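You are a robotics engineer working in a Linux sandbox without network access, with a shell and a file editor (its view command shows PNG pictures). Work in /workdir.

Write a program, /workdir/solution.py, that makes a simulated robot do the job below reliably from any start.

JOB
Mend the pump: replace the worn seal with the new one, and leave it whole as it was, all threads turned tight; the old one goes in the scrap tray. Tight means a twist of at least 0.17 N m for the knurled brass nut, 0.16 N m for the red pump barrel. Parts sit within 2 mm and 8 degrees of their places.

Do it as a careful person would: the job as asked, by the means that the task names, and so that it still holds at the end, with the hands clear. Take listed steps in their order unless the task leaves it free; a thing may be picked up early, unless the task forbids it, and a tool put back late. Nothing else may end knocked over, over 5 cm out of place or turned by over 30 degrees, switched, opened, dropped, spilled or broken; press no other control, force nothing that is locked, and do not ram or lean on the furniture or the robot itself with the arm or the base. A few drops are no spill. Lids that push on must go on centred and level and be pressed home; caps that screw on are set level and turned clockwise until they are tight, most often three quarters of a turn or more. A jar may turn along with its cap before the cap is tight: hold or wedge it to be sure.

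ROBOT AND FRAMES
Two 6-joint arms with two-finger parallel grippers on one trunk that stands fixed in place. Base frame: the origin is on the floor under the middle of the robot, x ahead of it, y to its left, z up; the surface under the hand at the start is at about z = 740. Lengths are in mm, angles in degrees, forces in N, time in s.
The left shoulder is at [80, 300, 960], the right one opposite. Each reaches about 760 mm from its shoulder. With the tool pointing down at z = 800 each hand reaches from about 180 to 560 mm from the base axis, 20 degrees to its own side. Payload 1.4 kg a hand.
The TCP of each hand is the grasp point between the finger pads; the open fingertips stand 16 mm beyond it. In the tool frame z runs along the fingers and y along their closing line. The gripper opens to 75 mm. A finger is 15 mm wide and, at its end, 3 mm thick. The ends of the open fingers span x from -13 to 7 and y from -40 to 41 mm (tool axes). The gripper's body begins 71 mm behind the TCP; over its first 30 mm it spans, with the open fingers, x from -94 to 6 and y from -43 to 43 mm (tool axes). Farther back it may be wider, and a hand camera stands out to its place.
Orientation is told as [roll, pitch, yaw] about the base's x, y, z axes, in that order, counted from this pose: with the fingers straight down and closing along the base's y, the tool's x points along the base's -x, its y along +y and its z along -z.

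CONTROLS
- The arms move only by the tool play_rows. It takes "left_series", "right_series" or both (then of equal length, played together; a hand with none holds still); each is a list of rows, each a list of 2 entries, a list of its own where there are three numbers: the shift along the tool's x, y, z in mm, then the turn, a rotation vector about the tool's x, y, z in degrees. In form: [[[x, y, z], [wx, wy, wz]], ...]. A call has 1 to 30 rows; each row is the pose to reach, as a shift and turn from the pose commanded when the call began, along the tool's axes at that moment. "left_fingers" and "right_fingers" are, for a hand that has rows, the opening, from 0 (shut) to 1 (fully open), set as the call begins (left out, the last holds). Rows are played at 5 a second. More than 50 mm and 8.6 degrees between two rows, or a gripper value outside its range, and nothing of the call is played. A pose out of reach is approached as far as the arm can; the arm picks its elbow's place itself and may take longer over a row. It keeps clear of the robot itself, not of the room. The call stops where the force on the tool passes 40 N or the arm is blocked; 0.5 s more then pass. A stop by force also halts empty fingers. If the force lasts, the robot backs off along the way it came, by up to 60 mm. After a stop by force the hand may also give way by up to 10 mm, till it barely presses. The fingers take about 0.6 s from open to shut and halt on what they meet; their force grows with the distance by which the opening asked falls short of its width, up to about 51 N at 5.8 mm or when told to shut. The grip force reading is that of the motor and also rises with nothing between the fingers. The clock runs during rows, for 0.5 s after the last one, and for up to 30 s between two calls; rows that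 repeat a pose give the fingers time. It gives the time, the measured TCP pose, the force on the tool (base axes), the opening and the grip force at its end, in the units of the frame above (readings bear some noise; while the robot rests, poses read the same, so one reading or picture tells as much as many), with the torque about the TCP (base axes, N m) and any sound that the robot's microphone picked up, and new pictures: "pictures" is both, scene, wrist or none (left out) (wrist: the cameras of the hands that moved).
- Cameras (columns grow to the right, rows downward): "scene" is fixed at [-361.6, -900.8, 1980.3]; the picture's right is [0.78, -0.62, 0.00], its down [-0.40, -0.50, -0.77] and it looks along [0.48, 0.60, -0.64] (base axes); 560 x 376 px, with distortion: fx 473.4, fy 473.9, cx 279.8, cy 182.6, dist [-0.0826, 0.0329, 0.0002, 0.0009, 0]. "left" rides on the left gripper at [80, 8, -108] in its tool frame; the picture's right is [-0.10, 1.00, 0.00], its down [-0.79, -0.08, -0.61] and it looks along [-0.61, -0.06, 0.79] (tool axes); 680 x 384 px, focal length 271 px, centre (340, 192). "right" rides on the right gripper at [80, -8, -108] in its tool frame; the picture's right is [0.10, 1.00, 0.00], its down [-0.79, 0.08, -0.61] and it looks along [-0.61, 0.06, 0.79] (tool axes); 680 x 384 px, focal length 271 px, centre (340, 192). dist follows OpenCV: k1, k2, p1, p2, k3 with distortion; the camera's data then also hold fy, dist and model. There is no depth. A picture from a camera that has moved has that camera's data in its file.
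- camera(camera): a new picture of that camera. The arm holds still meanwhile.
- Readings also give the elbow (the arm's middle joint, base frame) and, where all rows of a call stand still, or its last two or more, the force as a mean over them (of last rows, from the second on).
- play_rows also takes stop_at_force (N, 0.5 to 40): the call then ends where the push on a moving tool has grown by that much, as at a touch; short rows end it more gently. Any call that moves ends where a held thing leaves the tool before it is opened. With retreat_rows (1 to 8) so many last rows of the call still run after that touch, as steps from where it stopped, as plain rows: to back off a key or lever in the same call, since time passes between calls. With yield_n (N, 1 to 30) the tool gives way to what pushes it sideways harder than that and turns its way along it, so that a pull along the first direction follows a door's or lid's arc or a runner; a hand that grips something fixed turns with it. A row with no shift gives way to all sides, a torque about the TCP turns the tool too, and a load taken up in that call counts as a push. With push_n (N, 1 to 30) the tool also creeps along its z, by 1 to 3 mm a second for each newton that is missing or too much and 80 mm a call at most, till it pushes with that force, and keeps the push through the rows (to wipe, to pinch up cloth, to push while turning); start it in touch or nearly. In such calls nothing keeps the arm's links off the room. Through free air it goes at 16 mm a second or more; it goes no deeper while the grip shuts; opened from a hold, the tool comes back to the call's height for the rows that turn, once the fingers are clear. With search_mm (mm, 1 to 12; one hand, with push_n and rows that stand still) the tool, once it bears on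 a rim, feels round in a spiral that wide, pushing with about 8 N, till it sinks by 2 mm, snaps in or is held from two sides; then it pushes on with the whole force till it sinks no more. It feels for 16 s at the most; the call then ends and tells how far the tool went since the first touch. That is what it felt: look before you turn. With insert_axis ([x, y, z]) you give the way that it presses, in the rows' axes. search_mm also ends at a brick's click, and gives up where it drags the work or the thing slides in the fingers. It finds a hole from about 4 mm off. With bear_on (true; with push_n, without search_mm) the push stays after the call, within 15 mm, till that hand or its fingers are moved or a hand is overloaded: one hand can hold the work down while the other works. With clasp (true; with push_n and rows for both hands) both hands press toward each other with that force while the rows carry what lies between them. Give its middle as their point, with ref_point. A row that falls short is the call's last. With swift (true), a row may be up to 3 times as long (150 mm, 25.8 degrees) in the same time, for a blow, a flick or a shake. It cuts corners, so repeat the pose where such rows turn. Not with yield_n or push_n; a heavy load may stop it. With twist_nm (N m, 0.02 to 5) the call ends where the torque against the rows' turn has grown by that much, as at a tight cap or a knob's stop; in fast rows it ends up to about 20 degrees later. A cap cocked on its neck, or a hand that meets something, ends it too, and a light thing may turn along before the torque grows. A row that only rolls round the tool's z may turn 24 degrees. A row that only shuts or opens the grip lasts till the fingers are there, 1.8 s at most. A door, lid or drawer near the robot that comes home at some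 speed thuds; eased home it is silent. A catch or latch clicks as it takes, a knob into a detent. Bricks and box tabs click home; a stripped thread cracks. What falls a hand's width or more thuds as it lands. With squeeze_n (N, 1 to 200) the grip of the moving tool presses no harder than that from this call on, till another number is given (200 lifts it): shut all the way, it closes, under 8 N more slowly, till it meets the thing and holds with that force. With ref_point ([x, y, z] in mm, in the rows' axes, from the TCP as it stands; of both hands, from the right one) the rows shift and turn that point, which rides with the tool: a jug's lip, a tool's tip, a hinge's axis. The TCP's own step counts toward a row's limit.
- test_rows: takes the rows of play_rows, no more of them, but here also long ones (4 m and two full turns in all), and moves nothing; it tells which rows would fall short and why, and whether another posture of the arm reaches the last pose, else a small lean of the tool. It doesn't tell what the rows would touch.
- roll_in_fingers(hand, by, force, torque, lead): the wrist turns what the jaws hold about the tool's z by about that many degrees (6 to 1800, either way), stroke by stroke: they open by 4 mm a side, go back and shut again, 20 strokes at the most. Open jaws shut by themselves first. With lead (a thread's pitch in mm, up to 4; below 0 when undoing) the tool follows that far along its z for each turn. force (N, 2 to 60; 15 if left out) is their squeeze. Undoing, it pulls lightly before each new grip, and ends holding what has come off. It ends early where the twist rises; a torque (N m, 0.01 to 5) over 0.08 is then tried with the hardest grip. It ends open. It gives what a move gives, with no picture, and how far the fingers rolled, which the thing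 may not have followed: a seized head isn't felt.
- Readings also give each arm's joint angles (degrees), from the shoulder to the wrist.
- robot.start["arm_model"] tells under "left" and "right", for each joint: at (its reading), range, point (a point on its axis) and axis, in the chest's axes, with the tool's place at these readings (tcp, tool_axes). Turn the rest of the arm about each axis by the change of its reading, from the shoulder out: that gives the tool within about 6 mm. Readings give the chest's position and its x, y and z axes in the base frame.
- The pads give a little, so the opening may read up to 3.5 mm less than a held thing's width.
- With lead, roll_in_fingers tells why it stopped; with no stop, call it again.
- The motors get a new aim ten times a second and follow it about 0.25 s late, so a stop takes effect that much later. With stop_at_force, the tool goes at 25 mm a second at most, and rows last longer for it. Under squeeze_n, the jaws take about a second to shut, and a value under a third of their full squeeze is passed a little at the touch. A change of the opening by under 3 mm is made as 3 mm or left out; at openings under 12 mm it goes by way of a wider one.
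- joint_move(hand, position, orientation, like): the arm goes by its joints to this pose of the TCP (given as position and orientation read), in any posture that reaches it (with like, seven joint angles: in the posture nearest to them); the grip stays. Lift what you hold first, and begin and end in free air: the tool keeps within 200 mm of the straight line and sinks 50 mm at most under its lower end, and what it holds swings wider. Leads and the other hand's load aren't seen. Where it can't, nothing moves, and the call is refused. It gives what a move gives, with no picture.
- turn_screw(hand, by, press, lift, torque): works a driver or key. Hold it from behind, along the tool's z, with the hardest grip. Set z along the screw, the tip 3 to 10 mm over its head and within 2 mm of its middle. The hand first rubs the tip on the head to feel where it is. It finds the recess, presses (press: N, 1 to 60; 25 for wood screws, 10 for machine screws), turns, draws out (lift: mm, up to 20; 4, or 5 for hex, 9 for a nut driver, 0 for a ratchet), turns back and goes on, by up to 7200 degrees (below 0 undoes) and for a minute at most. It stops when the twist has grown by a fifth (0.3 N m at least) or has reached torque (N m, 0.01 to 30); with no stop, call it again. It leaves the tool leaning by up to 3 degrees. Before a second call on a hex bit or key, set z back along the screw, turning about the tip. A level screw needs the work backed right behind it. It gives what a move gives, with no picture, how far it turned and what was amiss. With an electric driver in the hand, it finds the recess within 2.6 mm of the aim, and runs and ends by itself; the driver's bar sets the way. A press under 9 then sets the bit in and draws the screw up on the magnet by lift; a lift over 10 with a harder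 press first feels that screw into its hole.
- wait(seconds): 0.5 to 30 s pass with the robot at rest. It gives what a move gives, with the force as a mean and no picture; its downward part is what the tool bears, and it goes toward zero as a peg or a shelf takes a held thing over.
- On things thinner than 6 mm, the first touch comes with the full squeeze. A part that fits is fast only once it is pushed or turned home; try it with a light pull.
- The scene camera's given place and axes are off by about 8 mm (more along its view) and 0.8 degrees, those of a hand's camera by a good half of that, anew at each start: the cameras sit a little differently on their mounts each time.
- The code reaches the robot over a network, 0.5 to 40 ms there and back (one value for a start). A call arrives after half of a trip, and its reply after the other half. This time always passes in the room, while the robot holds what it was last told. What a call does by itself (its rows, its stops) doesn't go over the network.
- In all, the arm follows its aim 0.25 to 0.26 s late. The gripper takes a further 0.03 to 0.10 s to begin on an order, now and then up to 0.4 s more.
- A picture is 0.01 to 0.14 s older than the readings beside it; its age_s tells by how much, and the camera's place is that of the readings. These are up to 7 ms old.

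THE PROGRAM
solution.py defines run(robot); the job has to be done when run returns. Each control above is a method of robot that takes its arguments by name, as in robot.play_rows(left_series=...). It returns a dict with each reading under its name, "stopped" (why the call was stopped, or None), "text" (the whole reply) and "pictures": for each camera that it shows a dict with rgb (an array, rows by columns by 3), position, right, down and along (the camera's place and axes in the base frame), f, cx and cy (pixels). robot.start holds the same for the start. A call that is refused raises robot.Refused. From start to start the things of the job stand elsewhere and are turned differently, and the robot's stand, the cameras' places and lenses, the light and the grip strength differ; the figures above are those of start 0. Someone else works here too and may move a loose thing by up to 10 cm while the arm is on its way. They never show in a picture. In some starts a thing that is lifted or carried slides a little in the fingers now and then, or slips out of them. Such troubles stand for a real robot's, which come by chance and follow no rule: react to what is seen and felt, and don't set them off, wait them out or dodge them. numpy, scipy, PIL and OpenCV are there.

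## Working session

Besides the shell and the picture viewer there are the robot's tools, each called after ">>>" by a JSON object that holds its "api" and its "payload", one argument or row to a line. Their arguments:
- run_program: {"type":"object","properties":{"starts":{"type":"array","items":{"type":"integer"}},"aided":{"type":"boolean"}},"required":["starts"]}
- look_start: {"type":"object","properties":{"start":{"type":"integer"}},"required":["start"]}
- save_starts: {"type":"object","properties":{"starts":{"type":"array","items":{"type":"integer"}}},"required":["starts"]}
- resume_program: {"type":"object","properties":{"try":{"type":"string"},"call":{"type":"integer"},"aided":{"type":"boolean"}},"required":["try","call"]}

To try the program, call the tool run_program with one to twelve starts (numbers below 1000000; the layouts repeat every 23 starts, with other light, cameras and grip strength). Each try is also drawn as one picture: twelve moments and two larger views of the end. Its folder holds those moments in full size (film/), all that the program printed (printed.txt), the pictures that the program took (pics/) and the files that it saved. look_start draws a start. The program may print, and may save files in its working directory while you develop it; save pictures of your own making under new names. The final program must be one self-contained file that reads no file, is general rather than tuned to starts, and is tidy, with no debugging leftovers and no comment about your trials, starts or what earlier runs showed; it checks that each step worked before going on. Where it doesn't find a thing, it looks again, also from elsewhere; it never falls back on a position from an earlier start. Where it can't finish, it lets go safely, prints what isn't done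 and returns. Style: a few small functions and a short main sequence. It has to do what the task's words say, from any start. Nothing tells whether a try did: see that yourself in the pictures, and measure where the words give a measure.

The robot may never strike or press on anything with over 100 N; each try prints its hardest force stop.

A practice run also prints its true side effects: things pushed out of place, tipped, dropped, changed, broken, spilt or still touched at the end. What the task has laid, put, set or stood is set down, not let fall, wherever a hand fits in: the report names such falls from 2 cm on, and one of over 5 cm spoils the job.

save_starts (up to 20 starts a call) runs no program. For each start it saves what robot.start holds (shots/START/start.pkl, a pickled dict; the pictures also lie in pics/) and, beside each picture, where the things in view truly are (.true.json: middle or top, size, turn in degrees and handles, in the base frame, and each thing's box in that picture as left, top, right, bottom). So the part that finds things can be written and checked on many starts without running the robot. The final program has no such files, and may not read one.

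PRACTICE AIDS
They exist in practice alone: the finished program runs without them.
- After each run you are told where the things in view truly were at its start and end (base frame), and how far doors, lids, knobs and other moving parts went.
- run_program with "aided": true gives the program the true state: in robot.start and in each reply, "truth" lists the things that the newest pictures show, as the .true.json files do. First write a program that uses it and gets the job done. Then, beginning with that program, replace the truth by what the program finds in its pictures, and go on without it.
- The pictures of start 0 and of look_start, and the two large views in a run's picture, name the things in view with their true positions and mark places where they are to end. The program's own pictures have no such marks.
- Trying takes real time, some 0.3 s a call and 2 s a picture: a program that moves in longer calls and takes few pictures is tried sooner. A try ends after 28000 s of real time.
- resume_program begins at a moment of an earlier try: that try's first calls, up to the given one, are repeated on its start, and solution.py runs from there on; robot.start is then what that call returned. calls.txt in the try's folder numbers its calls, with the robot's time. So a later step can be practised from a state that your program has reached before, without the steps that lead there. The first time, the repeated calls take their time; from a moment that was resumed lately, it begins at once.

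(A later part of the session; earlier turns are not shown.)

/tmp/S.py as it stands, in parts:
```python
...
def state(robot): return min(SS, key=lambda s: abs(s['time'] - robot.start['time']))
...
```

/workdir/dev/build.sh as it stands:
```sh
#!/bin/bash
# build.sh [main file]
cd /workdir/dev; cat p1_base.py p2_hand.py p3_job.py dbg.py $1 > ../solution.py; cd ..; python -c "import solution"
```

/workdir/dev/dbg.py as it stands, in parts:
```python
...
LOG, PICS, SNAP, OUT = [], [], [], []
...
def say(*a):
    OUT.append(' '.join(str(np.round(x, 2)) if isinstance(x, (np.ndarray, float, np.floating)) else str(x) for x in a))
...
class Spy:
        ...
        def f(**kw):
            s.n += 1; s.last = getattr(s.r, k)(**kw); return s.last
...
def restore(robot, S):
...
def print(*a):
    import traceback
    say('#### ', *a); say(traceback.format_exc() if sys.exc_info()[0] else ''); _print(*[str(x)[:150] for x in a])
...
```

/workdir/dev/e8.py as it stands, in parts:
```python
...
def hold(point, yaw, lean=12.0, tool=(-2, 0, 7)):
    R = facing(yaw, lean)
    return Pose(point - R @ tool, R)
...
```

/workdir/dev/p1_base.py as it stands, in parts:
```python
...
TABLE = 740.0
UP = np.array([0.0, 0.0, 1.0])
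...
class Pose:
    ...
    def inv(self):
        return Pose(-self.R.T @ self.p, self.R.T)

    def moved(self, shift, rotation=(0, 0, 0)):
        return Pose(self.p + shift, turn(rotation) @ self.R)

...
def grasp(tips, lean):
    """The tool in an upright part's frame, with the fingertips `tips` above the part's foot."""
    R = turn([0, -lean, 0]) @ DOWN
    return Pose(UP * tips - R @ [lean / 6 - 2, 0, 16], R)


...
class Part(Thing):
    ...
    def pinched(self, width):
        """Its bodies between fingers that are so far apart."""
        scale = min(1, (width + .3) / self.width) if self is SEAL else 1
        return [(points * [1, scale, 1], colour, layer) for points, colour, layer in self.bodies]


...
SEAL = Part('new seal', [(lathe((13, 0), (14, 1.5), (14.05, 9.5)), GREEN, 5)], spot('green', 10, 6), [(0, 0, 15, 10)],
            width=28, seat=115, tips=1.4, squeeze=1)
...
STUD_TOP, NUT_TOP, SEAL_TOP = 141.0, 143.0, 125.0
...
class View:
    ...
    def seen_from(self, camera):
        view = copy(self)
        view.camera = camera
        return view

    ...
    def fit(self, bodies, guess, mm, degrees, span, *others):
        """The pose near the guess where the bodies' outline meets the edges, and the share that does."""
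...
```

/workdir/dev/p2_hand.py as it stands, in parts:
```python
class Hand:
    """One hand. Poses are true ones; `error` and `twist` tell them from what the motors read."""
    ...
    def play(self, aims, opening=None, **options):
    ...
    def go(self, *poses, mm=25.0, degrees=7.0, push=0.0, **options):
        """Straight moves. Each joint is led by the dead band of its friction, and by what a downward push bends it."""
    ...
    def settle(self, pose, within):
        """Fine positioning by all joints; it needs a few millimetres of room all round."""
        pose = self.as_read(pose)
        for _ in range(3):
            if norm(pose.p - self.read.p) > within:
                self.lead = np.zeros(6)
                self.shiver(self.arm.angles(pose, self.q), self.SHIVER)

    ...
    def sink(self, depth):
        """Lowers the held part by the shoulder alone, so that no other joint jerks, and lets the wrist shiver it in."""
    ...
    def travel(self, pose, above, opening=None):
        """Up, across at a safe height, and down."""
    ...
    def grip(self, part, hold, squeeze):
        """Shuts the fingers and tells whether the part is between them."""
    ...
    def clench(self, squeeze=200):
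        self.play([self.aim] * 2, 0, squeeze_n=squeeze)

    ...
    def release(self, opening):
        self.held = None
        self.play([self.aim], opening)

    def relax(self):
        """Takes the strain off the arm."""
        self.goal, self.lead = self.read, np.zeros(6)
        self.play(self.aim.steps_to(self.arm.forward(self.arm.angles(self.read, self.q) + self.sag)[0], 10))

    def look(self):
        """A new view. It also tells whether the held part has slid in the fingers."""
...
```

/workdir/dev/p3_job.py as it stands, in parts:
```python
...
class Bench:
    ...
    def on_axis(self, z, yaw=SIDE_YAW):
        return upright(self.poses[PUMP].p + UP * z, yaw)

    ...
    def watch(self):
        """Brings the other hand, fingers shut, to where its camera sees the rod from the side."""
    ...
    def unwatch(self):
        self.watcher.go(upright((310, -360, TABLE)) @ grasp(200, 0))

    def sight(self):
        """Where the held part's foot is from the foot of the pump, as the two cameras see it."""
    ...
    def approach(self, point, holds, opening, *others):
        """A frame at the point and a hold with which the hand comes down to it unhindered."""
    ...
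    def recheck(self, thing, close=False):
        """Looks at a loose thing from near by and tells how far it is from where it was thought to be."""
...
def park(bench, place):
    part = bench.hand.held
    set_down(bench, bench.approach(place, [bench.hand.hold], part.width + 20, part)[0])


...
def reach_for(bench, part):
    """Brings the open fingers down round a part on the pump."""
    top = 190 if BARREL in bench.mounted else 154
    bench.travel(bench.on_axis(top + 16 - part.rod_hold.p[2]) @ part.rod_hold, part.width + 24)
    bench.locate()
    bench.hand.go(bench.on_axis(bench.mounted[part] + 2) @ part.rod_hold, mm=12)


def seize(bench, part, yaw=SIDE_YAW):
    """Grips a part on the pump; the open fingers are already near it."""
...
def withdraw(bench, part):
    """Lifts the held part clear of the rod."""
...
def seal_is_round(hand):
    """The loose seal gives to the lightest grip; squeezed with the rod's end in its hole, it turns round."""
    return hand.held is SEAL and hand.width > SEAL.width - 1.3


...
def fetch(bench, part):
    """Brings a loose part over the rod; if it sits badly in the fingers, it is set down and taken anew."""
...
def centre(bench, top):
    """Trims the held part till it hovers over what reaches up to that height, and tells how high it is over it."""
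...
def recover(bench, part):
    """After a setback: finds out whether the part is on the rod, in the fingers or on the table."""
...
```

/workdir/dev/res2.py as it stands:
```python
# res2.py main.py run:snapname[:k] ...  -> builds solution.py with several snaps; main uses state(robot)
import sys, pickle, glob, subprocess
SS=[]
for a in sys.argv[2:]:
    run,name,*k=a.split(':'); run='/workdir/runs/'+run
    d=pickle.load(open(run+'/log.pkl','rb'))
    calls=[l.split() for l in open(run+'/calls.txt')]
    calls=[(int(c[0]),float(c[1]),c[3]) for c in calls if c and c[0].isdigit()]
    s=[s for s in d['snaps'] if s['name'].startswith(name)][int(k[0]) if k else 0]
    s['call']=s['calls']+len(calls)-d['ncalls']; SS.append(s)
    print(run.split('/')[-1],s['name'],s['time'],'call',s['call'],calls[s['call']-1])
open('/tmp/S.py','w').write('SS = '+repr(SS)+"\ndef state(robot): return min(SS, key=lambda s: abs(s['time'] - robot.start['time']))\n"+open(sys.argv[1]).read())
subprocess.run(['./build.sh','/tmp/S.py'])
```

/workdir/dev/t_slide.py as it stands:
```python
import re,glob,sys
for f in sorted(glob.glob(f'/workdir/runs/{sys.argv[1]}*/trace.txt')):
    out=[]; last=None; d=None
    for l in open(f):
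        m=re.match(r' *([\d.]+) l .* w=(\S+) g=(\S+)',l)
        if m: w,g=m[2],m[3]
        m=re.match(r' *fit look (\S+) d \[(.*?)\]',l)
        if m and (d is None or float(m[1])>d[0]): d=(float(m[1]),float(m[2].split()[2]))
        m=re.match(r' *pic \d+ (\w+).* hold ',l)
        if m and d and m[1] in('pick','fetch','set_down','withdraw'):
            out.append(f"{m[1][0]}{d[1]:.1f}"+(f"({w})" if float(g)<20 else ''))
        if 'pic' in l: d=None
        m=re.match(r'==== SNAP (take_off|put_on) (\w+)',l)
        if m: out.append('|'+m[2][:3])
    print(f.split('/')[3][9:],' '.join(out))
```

```bash
cd /workdir/dev; mkdir -p old/v051; cp p[123]*.py old/v051/; cat > e35.py <<'E'
SEAL.squeeze = 200
Hand.holds_well = lambda h: h.hold.p[2] < h.held.tips + 19.5
def main(robot):
    S = state(robot); bench = restore(robot, S); hand = bench.hand; place = bench.poses[SEAL].p * [1, 1, 0] + UP * TABLE
    def rec(what):
        o = bench.sight(); say('RESULT', what, np.round(o - UP * 140, 1), 'w', hand.width, 'g', round(LOG[-1]['r']['left_gripper_force']), 't', (PICS[-1]['truth'].get('new seal') or [0, 0, 0])[2]); return o
    for k, way in enumerate('ABABABABAB'):
        try:
            fetch(bench, SEAL); bench.watch(); bench.sight()
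            hand.go(bench.on_axis(STUD_TOP + 21) @ hand.hold)
            hand.settle(bench.on_axis(STUD_TOP + 16) @ hand.hold, 2.5)
            say('RESULT', k, way, '')
            for _ in range(5):
                height = centre(bench, STUD_TOP)
                hand.sink(max(0, height - .5)); o = rec('sunk')
                if norm(o[:2]) < .9 and o[2] < 143: break
            if way == 'B':
                for w in (12, 16, 20): hand.play([hand.aim] * 3, w); say('RESULT', hand.width)
            hand.play([hand.aim] * 8, 25.4); rec('open')
            for squeeze in (5, 7.5):
                hand.sink(1.5); rec('sunk')
                hand.clench(squeeze); say('RESULT', squeeze, hand.width)
                if seal_is_round(hand): break
            hand.clench(); say('RESULT hard', hand.width)
            hand.relax(); withdraw(bench, SEAL); bench.unwatch(); park(bench, place)
        except Setback as e:
            print(e); recover(bench, SEAL)
            if SEAL in bench.mounted:
                reach_for(bench, SEAL); seize(bench, SEAL); say('RESULT seized', hand.width); withdraw(bench, SEAL)
E
python res2.py e35.py "036_start5:put_on new"
```

```text
036_start5 put_on new seal 621.1 call 334 (334, 621.1, 'camera')
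```

>>> {"api": "resume_program", "payload": {
  "try": "036_start5",
  "call": 334,
  "aided": true
}}

```text
start 5: the program ran to its end; ended at 924 s after 227 calls; force stops 0; side effects: none; picture: runs/052_start5/film.png
truly, at the start (base frame, mm): new seal middle [371.0, 50.0, 745.0], turned -133.0 degrees; red pump barrel middle [477.0, 55.0, 854.0], turned -90.0 degrees; scrap top [423.0, -151.0, 744.0], turned 79.0 degrees; brush wheel middle [437.0, -340.0, 756.0], turned -75.0 degrees; black handle middle [470.0, -230.0, 751.0], turned -86.0 degrees; paddle wheel middle [512.0, -285.0, 756.0], turned -100.0 degrees; brush wheel middle [517.0, -350.0, 756.0], turned -84.0 degrees; scrap tray middle [423.0, -151.0, 751.0], turned 79.0 degrees; front orange clip middle [432.0, -483.0, 776.0], turned to 80.0 degrees (shut 0.0, open 80.0); blue cleaner tub middle [461.0, -475.0, 764.0], turned -90.0 degrees; back orange clip middle [512.0, -483.0, 776.0], turned to 80.0 degrees (shut 0.0, open 80.0); yellow sponge middle [437.0, -600.0, 767.0], turned -76.0 degrees; leaflet middle [726.0, -475.0, 873.0], turned -90.0 degrees; leaflet middle [659.0, 21.0, 873.0], turned -86.0 degrees; clear cleaner lid middle [517.0, -665.0, 758.0], turned -87.0 degrees
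truly, at the end (base frame, mm): new seal middle [396.0, 139.0, 745.0], turned -143.0 degrees; white spreader middle [306.0, -10.0, 748.0], turned -136.0 degrees; knurled brass nut middle [282.0, 56.0, 744.0], turned -21.0 degrees; worn seal middle [435.0, -162.0, 749.0], turned -137.0 degrees; scrap top [423.0, -151.0, 744.0], turned 79.0 degrees; leaflet middle [659.0, 21.0, 873.0], turned -86.0 degrees; brush wheel middle [437.0, -340.0, 756.0], turned -75.0 degrees; scrap tray middle [423.0, -151.0, 751.0], turned 79.0 degrees; front orange clip middle [432.0, -483.0, 776.0], turned to 80.0 degrees (shut 0.0, open 80.0); black handle middle [470.0, -230.0, 751.0], turned -86.0 degrees; blue cleaner tub middle [461.0, -475.0, 764.0], turned -90.0 degrees; brush wheel middle [517.0, -350.0, 756.0], turned -84.0 degrees; paddle wheel middle [512.0, -285.0, 756.0], turned -100.0 degrees; back orange clip middle [512.0, -483.0, 776.0], turned to 80.0 degrees (shut 0.0, open 80.0); yellow sponge middle [437.0, -600.0, 767.0], turned -76.0 degrees; clear cleaner lid middle [517.0, -665.0, 758.0], turned -87.0 degrees
truly, parts that move: front orange clip turns from 0 (shut) to 80 (open) degrees: 80 at the start, 80 to 80 on the way, 80 at the end; back orange clip turns from 0 (shut) to 80 (open) degrees: 80 at the start, 80 to 80 on the way, 80 at the end
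the new seal slipped from the fingers
the new seal slipped from the fingers
EAL)
                            ~~~~~^^^^^^^^^^^^^
  File "solution.py", line 844, in seize
    raise Setback(f'the {part.name} cannot be gripped')
<run_path>.Setback: the new seal cannot be gripped

real 449 cpu 15 pics 93 last recover new seal
```

```bash
cd /workdir/dev; grep -E "RESULT|####|  ! " ../runs/052_start5/trace.txt | sed -E 's/ +/ /g; s/RESULT //; s/\[ /[/; s/ ([wgt]) / \1/g' | cut -c1-100 | tr '\n' '|' | sed -E 's/\|([0-9]+ [A-Z] )/\n\1/g'; echo; python t_slide.py 052
```

```text
0 A |sunk [0.4 -0.5 2.1] w13.3 g55 t2|open [-0.1 -2.8 2.1] w25.4 g0 t23|sunk [0.3 -2.7 0.7] w25.4 g1 t23|5 21.1| ! stopped in row 13 (left hand): the held thing left the tool; the commanded pose is now the measur|#### the new seal slipped from the fingers
1 B |sunk [-0.1 -0.5 1.9] w12.9 g56 t1|14.4|26.9|27.3|open [0.1 -2.2 1.8] w27.7 g23 t17|sunk [-0.2 -2.2 2. ] w27.7 g24 t17|5 28.1|hard 27.3
2 A |sunk [-1.2 0.3 3.2] w13.3 g56 t2|sunk [0.1 0.5 2.3] w13.3 g56 t2|open [0.3 2.4 2.1] w25.4 g1 t26|sunk [0.2 2.6 0.6] w25.4 g1 t31|#### the new seal slipped from the fingers| hand.clench(squeeze); say('RESULT', squeeze, hand.width)| hand.clench(squeeze); say('RESULT', squeeze, hand.width)| reach_for(bench, SEAL); seize(bench, SEAL); say('seized', hand.width); withdraw(bench, SEAL)|
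5 p-1.3 f-0.9 p-0.3 f-0.4 w0.5 s0.4 p-0.8 f-1.3
```

```bash
cd /workdir/dev; cat > e36.py <<'E'
MODE = [None]
def _grip(self, part, hold, squeeze):
    opening, squeeze = MODE[0]
    self.play([self.aim] * 4, opening, squeeze_n=200)
    if squeeze: self.play([self.aim], 0, squeeze_n=squeeze)
    self.held, self.hold = part, hold
    return True
Hand.grip = _grip
def main(robot):
    S = state(robot); bench = restore(robot, S); hand = bench.hand; part = SEAL
    def rec():
        v = hand.look(); v.load = []; f, share = v.seen_from(H[0] @ hand.mount).fit(SEAL.pinched(hand.width), H[0] @ hand.hold.inv(), (2, .5, 1), (.01, 3, .01), 5)
        say('RESULT', f"z{f.p[2]:.1f} w{hand.width} g{LOG[-1]['r']['left_gripper_force']:.0f}")
    frame, hold = bench.approach(bench.poses[part].p, [grasp(1.4, 19)], 48, part); H = [hold]
    over = lambda z: Pose(bench.poses[part].p + UP * z, frame.R) @ hold
    bench.travel(over(65), 48); bench.recheck(part)
    for k, mode in enumerate([(25.4, 1), (25.4, 0), (24, 0), (22.5, 0)] * 4):
        MODE[0] = mode; say('RESULT', k, 'M', mode)
        try:
            hand.go(over(18), mm=15); bench.recheck(part, close=True)
            hand.settle(over(14), 2.5)
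            hand.go(over(-6), mm=4); hand.relax()
            hand.grip(part, hold, 1); rec()
            hand.go(over(25), mm=12); rec()
            for _ in range(2):
                hand.go(over(25).moved([0, 100, 0], [0, 0, 20]), over(25).moved([-30, 100, 30]), over(25))
                hand.settle(over(20), .1); hand.play([hand.aim] * 25); rec()
            hand.go(over(-4), mm=4); hand.relax()
        except Setback as e:
            print(e)
        hand.release(48); hand.go(over(65)); bench.recheck(part)
E
python res2.py e36.py "036_start5:put_on new"
```

```text
036_start5 put_on new seal 621.1 call 334 (334, 621.1, 'camera')
```

>>> {"api": "resume_program", "payload": {
  "try": "036_start5",
  "call": 334,
  "aided": true
}}

```text
start 5: the program ran to its end; ended at 1469 s after 427 calls; force stops 0; side effects: none; picture: runs/053_start5/film.png
truly, at the start (base frame, mm): new seal middle [371.0, 50.0, 745.0], turned -133.0 degrees; red pump barrel middle [477.0, 55.0, 854.0], turned -90.0 degrees; scrap top [423.0, -151.0, 744.0], turned 79.0 degrees; brush wheel middle [437.0, -340.0, 756.0], turned -75.0 degrees; black handle middle [470.0, -230.0, 751.0], turned -86.0 degrees; paddle wheel middle [512.0, -285.0, 756.0], turned -100.0 degrees; brush wheel middle [517.0, -350.0, 756.0], turned -84.0 degrees; scrap tray middle [423.0, -151.0, 751.0], turned 79.0 degrees; front orange clip middle [432.0, -483.0, 776.0], turned to 80.0 degrees (shut 0.0, open 80.0); blue cleaner tub middle [461.0, -475.0, 764.0], turned -90.0 degrees; back orange clip middle [512.0, -483.0, 776.0], turned to 80.0 degrees (shut 0.0, open 80.0); yellow sponge middle [437.0, -600.0, 767.0], turned -76.0 degrees; leaflet middle [726.0, -475.0,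 873.0], turned -90.0 degrees; leaflet middle [659.0, 21.0, 873.0], turned -86.0 degrees; clear cleaner lid middle [517.0, -665.0, 758.0], turned -87.0 degrees
truly, at the end (base frame, mm): new seal middle [402.0, 47.0, 745.0], turned -143.0 degrees; white spreader middle [306.0, -10.0, 748.0], turned -136.0 degrees; knurled brass nut middle [282.0, 56.0, 744.0], turned -21.0 degrees; red pump barrel middle [389.0, 323.0, 804.0], turned 83.0 degrees; worn seal middle [435.0, -162.0, 749.0], turned -137.0 degrees; scrap top [423.0, -151.0, 744.0], turned 79.0 degrees; scrap tray middle [423.0, -151.0, 751.0], turned 79.0 degrees; brush wheel middle [437.0, -340.0, 756.0], turned -75.0 degrees; leaflet middle [659.0, 21.0, 873.0], turned -86.0 degrees; front orange clip middle [432.0, -483.0, 776.0], turned to 80.0 degrees (shut 0.0, open 80.0); black handle middle [470.0, -230.0, 751.0], turned -86.0 degrees; blue cleaner tub middle [461.0, -475.0, 764.0], turned -90.0 degrees; brush wheel middle [517.0, -350.0, 756.0], turned -84.0 degrees; paddle wheel middle [512.0, -285.0, 756.0], turned -100.0 degrees; back orange clip middle [512.0, -483.0, 776.0], turned to 80.0 degrees (shut 0.0, open 80.0); yellow sponge middle [437.0, -600.0, 767.0], turned -76.0 degrees
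truly, parts that move: front orange clip turns from 0 (shut) to 80 (open) degrees: 80 at the start, 80 to 80 on the way, 80 at the end; back orange clip turns from 0 (shut) to 80 (open) degrees: 80 at the start, 80 to 80 on the way, 80 at the end
real 1268 cpu 15 pics 97 last []
```

```bash
cd /workdir/dev; grep -E "^RESULT|####" ../runs/053_start5/trace.txt | sed -E 's/ +/ /g; s/RESULT //' | cut -c1-100 | tr '\n' '|' | sed -E 's/\|([0-9]+ [A-Z] )/\n\1/g' | sort -k3,4
```

```text
11 M (22.5, 0)|z-0.9 w22.6 g3|z-2.7 w22.6 g3|z-2.6 w22.6 g3|z-2.8 w22.6 g3
3 M (22.5, 0)|z-1.0 w21.1 g5|z-2.5 w21.1 g5|z-2.5 w21.1 g5|z-2.5 w21.1 g4
7 M (22.5, 0)|z-1.5 w21.4 g4|z-1.9 w21.4 g4|z-1.9 w21.4 g4|z-2.5 w21.4 g4
15 M (22.5, 0)|z-2.2 w22.2 g3|z-3.1 w22.2 g3|z-3.2 w22.2 g4|z-3.4 w22.2 g3|
14 M (24, 0)|z-1.3 w22.6 g3|z-2.8 w22.6 g4|z-2.6 w22.6 g3|z-3.2 w22.6 g3
6 M (24, 0)|z-1.5 w23.8 g3|z-2.7 w23.8 g2|z-2.6 w23.8 g2|z-2.7 w23.8 g2
10 M (24, 0)|z-1.9 w22.2 g1|z-3.2 w24.2 g1|z-3.1 w24.2 g2|z-3.4 w24.2 g2
2 M (24, 0)|z-3.3 w24.2 g2|z-4.5 w24.2 g2|z-5.1 w24.2 g3|z-5.3 w24.2 g2
9 M (25.4, 0)|z-1.5 w25.4 g1|z-2.7 w25.4 g2|z-2.5 w25.4 g1|z-2.8 w25.4 g2
13 M (25.4, 0)|z-1.8 w25.7 g1|z-2.0 w25.4 g1|z-7.7 w25.4 g1|z-8.9 w25.4 g1
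5 M (25.4, 0)|z-2.2 w25.4 g2|z-2.4 w25.4 g2|z-9.1 w25.4 g1|z-9.4 w25.4 g1
1 M (25.4, 0)|z-3.7 w25.7 g1|z-5.2 w25.7 g1|z-5.2 w25.7 g1|z-5.3 w25.7 g1
8 M (25.4, 1)|z-1.3 w25.7 g2|z-2.5 w25.7 g2|z-8.4 w25.7 g2|z-8.9 w25.4 g1
12 M (25.4, 1)|z-1.6 w25.4 g1|z-3.3 w25.4 g2|z-3.3 w25.4 g1|z-3.4 w25.4 g1
4 M (25.4, 1)|z-2.2 w25.4 g1|z-3.7 w25.4 g1|z-3.7 w25.4 g2|z-3.9 w25.4 g1
0 M (25.4, 1)|z-3.6 w25.7 g2|z-4.1 w25.7 g2|z-4.5 w25.7 g2|z-4.2 w25.7 g1
```

```bash
cd /workdir/dev; wc -l p1_base.py p2_hand.py p3_job.py; cat p1_base.py
```

```text
  366 p1_base.py
  181 p2_hand.py
  637 p3_job.py
 1184 total
"""Replaces the worn cup seal of a hand pump, guided by the hand cameras."""
from contextlib import suppress
from copy import copy
from dataclasses import dataclass
from itertools import product

import cv2
import numpy as np
from numpy.linalg import norm
from scipy.optimize import least_squares
from scipy.spatial.transform import Rotation

TABLE = 740.0
UP = np.array([0.0, 0.0, 1.0])
DOWN = np.diag([-1.0, 1.0, -1.0])


class Trouble(Exception):
    """A step cannot be completed."""


class Setback(Trouble):
    """A step has gone wrong in a way that another attempt may mend."""


# ---------------------------------------------------------------- geometry

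def turn(vector):
    return Rotation.from_rotvec(vector, degrees=True).as_matrix()


def angle(matrix):
    return Rotation.from_matrix(matrix).as_rotvec(degrees=True)


def bearing(vector):
    return np.degrees(np.arctan2(vector[1], vector[0]))


class Pose:
    def __init__(self, p=(0, 0, 0), R=np.eye(3)):
        self.p, self.R = np.array(p, float), R

    def __matmul__(self, other):
        if isinstance(other, Pose):
            return Pose(self.p + self.R @ other.p, self.R @ other.R)
        return other @ self.R.T + self.p

    def inv(self):
        return Pose(-self.R.T @ self.p, self.R.T)

    def moved(self, shift, rotation=(0, 0, 0)):
        return Pose(self.p + shift, turn(rotation) @ self.R)

    def steps_to(self, other, mm, degrees=7.0):
        shift, rotation = other.p - self.p, angle(other.R @ self.R.T)
        n = int(max(1, np.ceil(norm(shift) / mm), np.ceil(norm(rotation) / degrees)))
        return [self.moved(shift * k / n, rotation * k / n) for k in range(1, n + 1)]


def upright(point, yaw=0.0):
    return Pose(point, turn(UP * yaw))


def grasp(tips, lean):
    """The tool in an upright part's frame, with the fingertips `tips` above the part's foot."""
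    R = turn([0, -lean, 0]) @ DOWN
    return Pose(UP * tips - R @ [lean / 6 - 2, 0, 16], R)


def lean_of(hold):
    return -angle(hold.R @ DOWN)[1]


def lathe(*profile, n=48):
    a = np.linspace(0, 2 * np.pi, n, endpoint=False)
    return np.vstack([np.c_[r * np.cos(a), r * np.sin(a), np.full(n, z)] for r, z in profile])


def box(xs, ys, zs):
    return np.stack(np.meshgrid(xs, ys, zs), -1).reshape(-1, 3).astype(float)


# ---------------------------------------------------------------- the things of the job
# A body is (points of a convex shape, RGB weights that make it brighter than its background, layer);
# it hides the bodies of its own and of lower layers. A mark is (points, the colour to be seen there).

BLUE, BRIGHT, RED, DARK = (-1, 0, 1), (.5, .5, 0), (1, -1.6, 0), (-1, 0, .5)
GREEN, GREY, BRASS, SHADE = (-1, 1, 0), (-.4, 0, 1), (.2, 1, -1.8), (-.5, -.5, 0)


@dataclass(eq=False)
class Thing:
    name: str
    bodies: list
    marks: list
    bulk: list  # upright cylinders to keep clear of: x, y, radius, height


@dataclass(eq=False)
class Part(Thing):
    width: float
    seat: float  # height of its foot in the whole pump
    tips: float  # height of the fingertips above its foot, for carrying
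    squeeze: float = 200
    deeper: float = 0  # how much lower they grip it on the rod
    pitch: float = 0
    travel: float = 0  # length of its thread
    rod_lean: float = 15  # of the hand
    leans: tuple = (19, 24, 28, 35, 10, 0)  # for carrying; the large ones reach far, the small ones near

    @property
    def rod_hold(self):
        return grasp(self.tips - self.deeper, self.rod_lean)

    def pinched(self, width):
        """Its bodies between fingers that are so far apart."""
        scale = min(1, (width + .3) / self.width) if self is SEAL else 1
        return [(points * [1, scale, 1], colour, layer) for points, colour, layer in self.bodies]


def spot(colour, radius, z):
    return [(lathe((radius, z), (radius / 2, z), n=5), colour), (lathe((27, z), n=12), 'wood')]


SEAL = Part('new seal', [(lathe((13, 0), (14, 1.5), (14.05, 9.5)), GREEN, 5)], spot('green', 10, 6), [(0, 0, 15, 10)],
            width=28, seat=115, tips=1.4, squeeze=1)
WORN = Part('worn seal', [(lathe((13.9, 1.5), (14.5, 10)), SHADE, 5)], spot('dark', 9, 7), [(0, 0, 15, 10)],
            width=29, seat=115, tips=1)
SPREADER = Part('spreader', [(lathe((11, 0), (11, 16)), GREY, 5), (lathe((3.3, 16), n=16), SHADE, 6)],
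                spot('grey', 8, 10), [(0, 0, 11, 16)], width=21, seat=118, tips=10.5, deeper=-1)
NUT = Part('nut', [(lathe((12.5, .7), (12.5, 9)), BRASS, 7), (lathe((3.3, 9), n=16), SHADE, 8)],
           spot('brass', 9, 6), [(0, 0, 13, 9)], width=25, seat=134, tips=1.4, deeper=5.4, pitch=1, travel=6.3)
BARREL = Part('barrel', [(lathe((17.5, 0), (17.5, 13.4)), RED, 10), (lathe((16.6, 13.4), (16.6, 102.4)), RED, 10),
                         (lathe((18.1, 102.4), (18.1, 119.7), (16.6, 121.2)), DARK, 11),
                         (lathe((8, 121.2), (8, 128)), None, 12)],
              [(lathe((9, 5), (9, 40), (9, 80), n=4), 'red'), (lathe((9, 118), n=4), 'dark'), (lathe((34, 0), n=12), 'wood')],
              [(0, 0, 20, 128)], width=33, seat=50, tips=56, pitch=1.5, travel=4.6, rod_lean=20, leans=(20, 26))
PUMP = Thing('pump', [(box((-38, 38), (-62.4, 62.4), (1.2, 6.9)), BLUE, 0)]
             + [(lathe((4.35, 6.9), (4.35, 12), n=16) + bolt, BRIGHT, 0) for bolt in box((-28.3, 28.3), (-52.6, 52.6), 0)]
             + [(box(xs, (-23, 23), (7, 41)), None, 1) for xs in ((-27, -16), (16, 27))]
             + [(box((-12, 12), (-45, 45), (10, 35)), None, 1), (lathe((18, 35), (18, 50)), None, 1),
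                (lathe((4, 50), (4, 108)), None, 2), (lathe((12.9, 108), (12.9, 114)), None, 2)],
             [(box((-31, 31), (-40, -30, 30, 40), 7), 'blue'), (lathe((8, 65), (8, 100), (8, 135), n=3), 'red'),
              (np.r_[box((-50, 50), (-50, 0, 50), 0), box((-25, 25), (-75, 75), 0)], 'wood')],
             [(0, 0, 20, 145), (0, -25, 30, 42), (0, 25, 30, 42)] + [(x, y, 12, 12) for x in (-28, 28) for y in (-52, 52)])
STUD = [(lathe((12.9, 114.8)), GREY, 3), (lathe((3.1, 115), (3.1, 138.4), (2.3, 141)), GREY, 4)]
STUD_TOP, NUT_TOP, SEAL_TOP = 141.0, 143.0, 125.0
TRAY = Thing('scrap tray', [(np.vstack([lathe((8, 21.5), n=12) + c for c in box((-29.5, 29.5), (-42, 42), 0)]), BLUE, 0)],
             [(box((-27, 0, 27), (-40, -14, 14, 40), 18), 'grey'),
              (np.r_[box((-58, 58), (-40, 0, 40), 11), box((-25, 25), (-70, 70), 11)], 'wood')],
             [(0, -17, 44, 22), (0, 17, 44, 22)])

TIP = np.array([[6.4, 7.5, -11.2], [6.5, 2.65, 16], [5.7, .15, 16], [-4.65, .1, 16], [-17.1, .1, 1.9], [6.5, .1, -11.2]])
SHANK = np.array([[6.4, 7.5, -11.2], [-17.1, .1, 1.9], [6.5, .1, -11.2], [7, 29, -65], [-60, 0, -46], [7, 0, -65], [-60, 29, -65]])
PALM = [(box((-94, 6), (-60, 60), (-100, -66)), None, 1)]


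def placed(bodies, pose):
    return [(pose @ points, colour, layer) for points, colour, layer in bodies]


def fingers(width, sides=(-1, 1)):
    return [((points + [0, width / 2, 0]) * [1, side, 1], colour, layer)
            for points, colour, layer in ((TIP, DARK, 0), (SHANK, None, 1)) for side in sides]


def envelope(width):
    """Points on the underside of the fingers, the gripper's body and its camera."""
    across = np.linspace(-1, 1, 6)
    return np.r_[box((-5, 6), (-width / 2 - 3, width / 2 + 3), 16), box((-25, -10, 6), across * (width / 2 + 9), -10),
                 box(np.linspace(-60, 6, 4), across * (width / 2 + 20), -45),
                 box(np.linspace(-94, 6, 6), across * 55, -71), box((30, 60, 80, 100), (-12, 8, 28), -92)]


# ---------------------------------------------------------------- seeing

def best(fits):
    return max(fits, key=lambda fit: fit[1])


class View:
    """A white-balanced picture, the pose of its camera, and the regions that the hand hides."""

    def __init__(self, picture, gain, camera):
        self.rgb, self.camera = picture['rgb'] * np.float32(gain), camera
        self.f, self.centre = picture['f'], np.array([picture['cx'], picture['cy']]) - .5
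        self.masks, self.load, self.colours = [], [], None

    def seen_from(self, camera):
        view = copy(self)
        view.camera = camera
        return view

    def pixels(self, points):
        return self.f * points[..., :2] / np.maximum(points[..., 2:], 1) + self.centre

    def hull(self, points):
        return cv2.convexHull(self.pixels(points).astype(np.float32))

    def hulls(self, bodies, pose):
        return [self.hull(self.camera.inv() @ pose @ points) for points, _, _ in bodies]

    def classify(self):
        rgb = cv2.GaussianBlur(self.rgb, (0, 0), .8)
        r, g, b = np.log(rgb + 4).transpose(2, 0, 1)
        r, b, light = r - g, b - g, rgb.mean(2)
        seen = np.pad(np.ones(np.array(light.shape) - 2, np.uint8), 1)
        for hull in self.masks + self.load:
            cv2.fillConvexPoly(seen, np.int32(hull), 0)
        colours = dict(wood=(abs(r - .28) < .09) & (abs(b + .42) < .12) & (light > 50), green=(r < -.3) & (b < -.35),
                       brass=(abs(r - .45) < .35) & (b < -.9), red=r > .95, blue=(r < .03) & (b > -.1),
                       grey=(abs(r - .1) < .1) & (b > -.3) & (light > 55), dark=(abs(r - .3) < .3) & (light < 65))
        return {name: pixels & (seen > 0) for name, pixels in colours.items()}

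    def shows(self, colour, points):
        self.colours = self.colours or self.classify()
        image = self.colours[colour]
        uv = np.clip(np.round(self.pixels(self.camera.inv() @ points)), 0, np.array(image.shape[::-1]) - 1).astype(int)
        return image[uv[..., 1], uv[..., 0]]

    def search(self, marks, places):
        """Pose and score of the place where the picture best shows the marks' colours."""
        found = None, 0
        for yaw in range(-90, 90, 10):
            left, score = places, np.ones(len(places))
            for points, colour in marks:
                score = score * self.shows(colour, left[:, None] + upright((0, 0, 0), yaw) @ points).mean(1)
                left, score = left[score > .15], score[score > .15]
            if len(left) and score.max() > found[1]:
                top = left[np.argmax(score)]
                found = upright(left[(score > .9 * score.max()) & (norm(left - top, axis=1) < 20)].mean(0), yaw), score.max()
        return found

    def outline(self, bodies, pose, step=2.5):
        """Visible outline samples of each body: its contrast image, model points, outward normals."""
        seen = [pose @ points for points, _, _ in bodies]
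        hulls = [self.hull(points) for points in seen]
        for k, (points, colour, layer) in enumerate(bodies):
            if colour is None:
                continue
            uv = self.pixels(seen[k])
            i = cv2.convexHull(uv.astype(np.float32), returnPoints=False).ravel()
            j = np.roll(i, -1)
            side = uv[j] - uv[i]
            length = norm(side, axis=1)
            ends = np.r_[0, np.cumsum(length)]
            s = np.arange(step / 2, ends[-1], max(step, ends[-1] / 400))
            e = np.searchsorted(ends, s) - 1
            t = ((s - ends[e]) / length[e])[:, None]
            model = points[i[e]] * (1 - t) + points[j[e]] * t
            normal = np.c_[side[e, 1], -side[e, 0]] / length[e, None]
            uv = self.pixels(pose @ model)
            free = np.all((uv > 3) & (uv < np.array(self.rgb.shape[1::-1]) - 4), axis=1)
            before = [hulls[m] for m, body in enumerate(bodies) if m != k and body[2] >= max(layer, 1)]
            for hull in self.masks + self.load + before:
                free &= np.array([cv2.pointPolygonTest(hull, point, True) < -2 for point in uv.tolist()], bool)
            if free.sum() > 1:
                yield self.rgb @ np.float32(colour), model[free], normal[free]

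    @staticmethod
    def edges(image, uv, normal, reach):
        """The steepest fall of the image along each normal, and whether it is a clear edge."""
        s = np.arange(-reach - 1.5, reach + 1.6, .5)
        profile = 0
        for along in (-1, 0, 1):
            at = np.float32((uv + along * normal[:, ::-1] * [-1, 1])[:, None] + s[:, None] * normal[:, None])
            profile = profile + cv2.remap(image, at, None, cv2.INTER_LINEAR, borderMode=cv2.BORDER_REPLICATE) / 3
        fall = (profile[:, :-4] + profile[:, 1:-3] - profile[:, 3:-1] - profile[:, 4:]) / 2
        s = s[2:-2]
        k = 1 + np.argmax((fall * np.exp(-.5 * (s / reach) ** 2))[:, 1:-1], axis=1)
        a, b, c = (fall[np.arange(len(k)), k + d] for d in (-1, 0, 1))
        offset = s[k] + .5 * np.clip((a - c) / np.minimum(2 * (a - 2 * b + c), -1e-6), -1, 1)
        return uv + offset[:, None] * normal, b > max(2, .3 * np.median(b))

    def best_shift(self, bodies, pose, span):
        score = np.zeros((2 * span + 1, 2 * span + 1))
        score[span, span] = 1
        for image, model, normal in self.outline(bodies, pose, 4):
            image = cv2.GaussianBlur(image, (0, 0), 1.5)
            gx, gy = (np.pad(cv2.Sobel(image, -1, *d) / 8, span) for d in ((1, 0), (0, 1)))
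            for (u, v), n in zip(np.round(self.pixels(pose @ model)).astype(int), normal):
                window = np.s_[v:v + 2 * span + 1, u:u + 2 * span + 1]
                score += np.clip(-gx[window] * n[0] - gy[window] * n[1], -3, 6)
        return np.array(np.unravel_index(np.argmax(score), score.shape)[::-1]) - span

    def planes(self, bodies, pose, reach):
        """For each outline sample: its model point, the plane of the edge near it (scaled to pixels), and its clarity."""
        pose = self.camera.inv() @ pose
        for image, model, normal in self.outline(bodies, pose):
            found, clear = self.edges(image, self.pixels(pose @ model), normal, reach)
            across = np.c_[normal * self.f, ((self.centre - found) * normal).sum(1)] / (pose @ model)[:, 2:] @ self.camera.R.T
            yield model, across, across @ self.camera.p, clear

    def fit(self, bodies, guess, mm, degrees, span, *others):
        """The pose near the guess where the bodies' outline meets the edges, and the share that does."""
        spread = np.r_[np.broadcast_to(mm, 3), np.broadcast_to(degrees, 3)]
        pose = lambda d: guess.moved(d[:3], d[3:])
        soft = lambda e: np.sign(e) * np.sqrt(np.log1p(e * e))
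        seen = self.camera.inv() @ guess
        shift = self.best_shift(bodies, seen, span) * (seen @ bodies[0][0])[:, 2].mean() / self.f
        d = np.r_[self.camera.R[:, :2] @ shift, 0, 0, 0]
        for reach in (6, 4, 2.5, 2):
            samples = [sample for view in (self, *others) for sample in view.planes(bodies, pose(d), reach)]
            if not samples:
                return guess, 0.0
            model, across, offset, clear = map(np.concatenate, zip(*samples))
            miss = lambda d: ((pose(d) @ model * across).sum(1) - offset)[clear]
            d = least_squares(lambda d: np.r_[soft(miss(d) * 5 / reach), d / spread], d).x
        return pose(d), np.sum(abs(miss(d)) < .7) / len(model)


# ---------------------------------------------------------------- the arm

class Arm:
    """Kinematics of one arm, from the model that the robot gives."""

    def __init__(self, start, side):
        model = start['arm_model'][side]
        self.used = [k for k, axis in enumerate(model['axis']) if any(axis)]
        chest = Pose(start['chest position'], np.array(start['chest axes']).T)
        self.points = chest @ np.array(model['point'])[self.used]
        self.axes = np.array(model['axis'])[self.used] @ chest.R.T
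        self.axes /= norm(self.axes, axis=1)[:, None]
        self.rest, self.limits = np.array(model['at'])[self.used], np.array(model['range'])[self.used]
        self.tool = chest @ Pose(model['tcp'], Rotation.from_matrix(np.array(model['tool_axes']).T).as_matrix())

    def forward(self, q):
        """Tool pose and Jacobian."""
        link, points, axes = Pose(), [], []
        for point, axis, R in zip(self.points, self.axes, turn(self.axes * (q - self.rest)[:, None])):
            points.append(link @ point)
            axes.append(link.R @ axis)
            link = link @ Pose(point - R @ point, R)
        tool = link @ self.tool
        return tool, np.c_[np.radians(np.cross(axes, tool.p - np.array(points))), axes].T

    def solve(self, pose, q, margin=0.0):
        """Joint angles for the pose, or None if it is out of reach."""
        for _ in range(15):
            tool, jacobian = self.forward(q)
            miss = np.r_[pose.p - tool.p, angle(pose.R @ tool.R.T)]
            if norm(miss) < .01:
                return q
            step = np.linalg.lstsq(jacobian, miss, rcond=None)[0]
            q = np.clip(q + step * min(1, 40 / abs(step).max()), *(self.limits + [margin, -margin]).T)
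        return None

    def reaches(self, pose):
        q = self.solve(pose, self.rest, 3)
        return q is not None and q[2] < 160

    def outward(self, point):
        return bearing(point - self.points[0])

    def drawn_in(self, pose):
        """The pose, moved towards the shoulder as far as it takes to reach it."""
        inward = turn(UP * self.outward(pose.p)) @ [-1, 0, 0]
        for distance in range(0, 150, 6):
            if self.reaches(pose.moved(inward * distance)):
                return pose.moved(inward * distance)
        raise Trouble('a pose is out of reach')

    def angles(self, pose, q):
        q = self.solve(pose, q)
        return self.solve(self.drawn_in(pose), self.rest, 3) if q is None else q
```

```bash
cd /workdir/dev; cat p2_hand.py
```

```text
class Hand:
    """One hand. Poses are true ones; `error` and `twist` tell them from what the motors read."""

    FRICTION = np.array([.3, .6, .5, .4, .5, .45])
    SOFTNESS = np.degrees(np.degrees(1e-3)) / np.array([80, 80, 80, 10, 10, 10])
    SHIVER = np.array([.6, 2, -1.6, 1.5, 1.5, .8])
    MOST_SAG = np.array([.5, .7, 1.2, 1.8, .7, .7])
    FINE, WRIST = [1, 3, 4], [0, 0, 0, 1, 1, 0]
    TRUNK = 262  # the wrist keeps ahead of this x
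    WOOD = np.array([150, 112, 72])

    def __init__(self, robot, side):
        self.robot, self.side, self.arm = robot, side, Arm(robot.start, side)
        self.error, self.twist, self.gain = Pose(), Pose(), 1
        self.held = self.hold = None
        self.note(robot.start)
        self.aim, self.goal, self.lead, self.sag = self.read, self.read, np.zeros(6), np.zeros(6)
        picture = robot.start['pictures'][side]
        axes = Rotation.from_matrix(np.array([picture['right'], picture['down'], picture['along']]).T)
        self.mount = self.read.inv() @ Pose(picture['position'], axes.as_matrix())

    def note(self, reply):
        value = lambda name: np.array(reply[f'{self.side}_{name}'], float)
        self.read = Pose(value('position'), Rotation.from_euler('xyz', value('orientation'), degrees=True).as_matrix() @ DOWN)
        self.width, self.torque, self.q = value('width'), value('torque'), value('joint angles')[self.arm.used]
        self.stopped = reply['stopped']
        if 'commanded pose is now the measured' in reply['text']:
            self.aim, self.goal, self.lead = self.read, self.read, np.zeros(6)

    def as_true(self, pose):
        pose = pose @ self.twist
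        return Pose(pose.p + self.error.p, self.error.R @ pose.R)

    def as_read(self, pose):
        return Pose(pose.p - self.error.p, self.error.R.T @ pose.R) @ self.twist.inv()

    @property
    def pose(self):
        return self.as_true(self.read)

    @property
    def part(self):
        return self.pose @ self.hold.inv()

    def correct(self, true):
        read = self.read @ self.twist
        self.error = Pose(true.p - read.p, true.R @ read.R.T)

    def reaches(self, pose):
        pose = self.as_read(pose)
        return (pose @ np.array([-20, 0, -200]))[0] > self.TRUNK and self.arm.reaches(pose)

    def play(self, aims, opening=None, **options):
        if opening is not None:
            options[self.side + '_fingers'] = min(opening / 75, 1)
        aims = [step for a, b in zip([self.aim, *aims], aims) for step in a.steps_to(b, 48, 8.4)]
        for first in range(0, len(aims), 30):
            rows = [self.aim.inv() @ aim for aim in aims[first:first + 30]]
            options[self.side + '_series'] = [[row.p.tolist(), angle(row.R).tolist()] for row in rows]
            reply = self.robot.play_rows(**options)
            self.aim = aims[first + len(rows) - 1]
            self.note(reply)
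            if self.held and (self.width < 8 or 'left the tool' in str(self.stopped)):
                part, self.held = self.held, None
                raise Setback(f'the {part.name} slipped from the fingers')
            if self.stopped:
                break

    def go(self, *poses, mm=25.0, degrees=7.0, push=0.0, **options):
        """Straight moves. Each joint is led by the dead band of its friction, and by what a downward push bends it."""
        path, aims = [self.goal], []
        for pose in poses:
            path += path[-1].steps_to(self.as_read(pose), mm, degrees)
        q = self.arm.angles(self.goal, self.q)
        for pose in path[1:]:
            before, q = q, self.arm.angles(pose, q)
            self.lead = self.lead + (np.sign(q - before) * self.FRICTION - self.lead) * (1 - np.exp(-abs(q - before) / .3))
            bend = -push * self.leverage(q)[2] * self.SOFTNESS if push else 0
            aims.append(self.arm.forward(q + self.lead + self.sag + bend)[0])
        self.goal = self.arm.forward(q)[0]
        self.play(aims, **options)

    def shiver(self, q, amplitude, free=True):
        """Comes to the joint angles with a fading shiver, which frees joints from their friction; in free air, learns their sag."""
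        self.goal, middle = self.arm.forward(q)[0], q + self.lead + self.sag
        self.play([self.arm.forward(middle + amplitude * (1 - k / 12) * (-1) ** k)[0] for k in range(13)])
        miss = free * (self.lead == 0) * (q - self.arm.angles(self.read, self.q))
        self.sag = np.clip(self.sag + .6 * miss, -self.MOST_SAG, self.MOST_SAG)

    def settle(self, pose, within):
        """Fine positioning by all joints; it needs a few millimetres of room all round."""
        pose = self.as_read(pose)
        for _ in range(3):
            if norm(pose.p - self.read.p) > within:
                self.lead = np.zeros(6)
                self.shiver(self.arm.angles(pose, self.q), self.SHIVER)

    def leverage(self, q):
        """How the held part's foot moves with each joint."""
        tool, jacobian = self.arm.forward(q)
        return jacobian[:3] + np.radians(np.cross(jacobian[3:].T, tool.R @ self.hold.inv().p)).T

    def trim(self, shift, free=True):
        """Moves the held part's foot by a few millimetres: sideways by the wrist, up or down by the shoulder."""
        q = self.arm.angles(self.read, self.q)
        q[self.FINE] += np.linalg.solve(self.leverage(q)[:, self.FINE], shift)
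        self.lead = self.FRICTION * [0, -np.sign(shift[2]), 0, 0, 0, 0]
        self.shiver(q, self.SHIVER * self.WRIST, free)

    def sink(self, depth):
        """Lowers the held part by the shoulder alone, so that no other joint jerks, and lets the wrist shiver it in."""
        q, aim = self.arm.angles(self.read, self.q), self.arm.angles(self.aim, self.q)
        self.lead = aim - q - self.sag
        self.lead[1] = max(self.lead[1], self.FRICTION[1])
        q[1] -= depth / self.leverage(q)[2, 1]
        self.play([self.arm.forward(step)[0] for step in np.linspace(aim, q + self.lead + self.sag, 7)[1:]])
        self.shiver(q, self.SHIVER * self.WRIST, free=False)

    def travel(self, pose, above, opening=None):
        """Up, across at a safe height, and down."""
        points = envelope(75) if self.held is None else np.r_[envelope(75), [self.hold.inv().p]]
        lifted = lambda pose: pose.moved(UP * max(0, TABLE + above - (pose @ points)[:, 2].min()))
        start, end = (self.arm.angles(self.as_read(lifted(end)), self.arm.rest) for end in (self.as_true(self.goal), pose))
        across = [lifted(self.as_true(self.arm.forward(q)[0])) for q in np.linspace(start, end, 5)]
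        self.go(lifted(self.as_true(self.goal)))
        self.go(*across, pose, opening=opening)

    def grip(self, part, hold, squeeze):
        """Shuts the fingers and tells whether the part is between them."""
        if squeeze < 8:
            self.play([self.aim] * 4, part.width - 2.6, squeeze_n=200)
        self.play([self.aim], 0, squeeze_n=squeeze)
        if -(18 if part is SEAL else 3.5) < self.width - part.width < 4.5:
            self.held, self.hold = part, hold
        return self.held is not None

    def clench(self, squeeze=200):
        self.play([self.aim] * 2, 0, squeeze_n=squeeze)

    def holds_well(self):
        """Whether the held part has neither slid down nor been squashed."""
        part = self.held
        return self.hold.p[2] < part.tips + (23 if part is BARREL else 19.5) and self.width > part.width - 6

    def release(self, opening):
        self.held = None
        self.play([self.aim], opening)

    def relax(self):
        """Takes the strain off the arm."""
        self.goal, self.lead = self.read, np.zeros(6)
        self.play(self.aim.steps_to(self.arm.forward(self.arm.angles(self.read, self.q) + self.sag)[0], 10))

    def look(self):
        """A new view. It also tells whether the held part has slid in the fingers."""
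        view = View(self.robot.camera(camera=self.side)['pictures'][self.side], self.gain, self.pose @ self.mount)
        view.masks = view.hulls(fingers(self.width) + PALM, self.pose)
        if self.held:
            bodies, near = self.held.pinched(self.width), view.seen_from(self.hold @ self.mount)
            if self.held is BARREL:
                found, share = best(near.fit(bodies, Pose(UP * -slide), (2, 1, 2), (2, 3, .01), 14) for slide in (0, 14, 28))
            else:
                found, share = near.fit(bodies, Pose(), (2, .5, 1), (.01, 3, .01), 14)
            if share > .6 and (norm(angle(found.R)) > 6 or self.held is BARREL and norm(found.p) > 3):
                self.hold = found.inv() @ self.hold
            elif share > .6 and norm(found.p) > 1.6:
                self.hold = Pose(-found.p) @ self.hold
            view.load = view.hulls(bodies, self.part)
        return view

    def calibrate(self):
        """Finds the camera's white balance and its true place on the hand, seeing the fingers before the bare table."""
        self.gain = self.gain * self.WOOD / np.median(self.look().rgb[:110, 200:480], axis=(0, 1))
        view = self.look().seen_from(Pose())
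        view.masks = []
        tool, share = best(view.fit(fingers(self.width), self.mount.inv().moved(UP * z), 6, .5, 12) for z in (-8, 0, 8))
        if share > .75:
            self.mount = tool.inv()
        return share > .75
```

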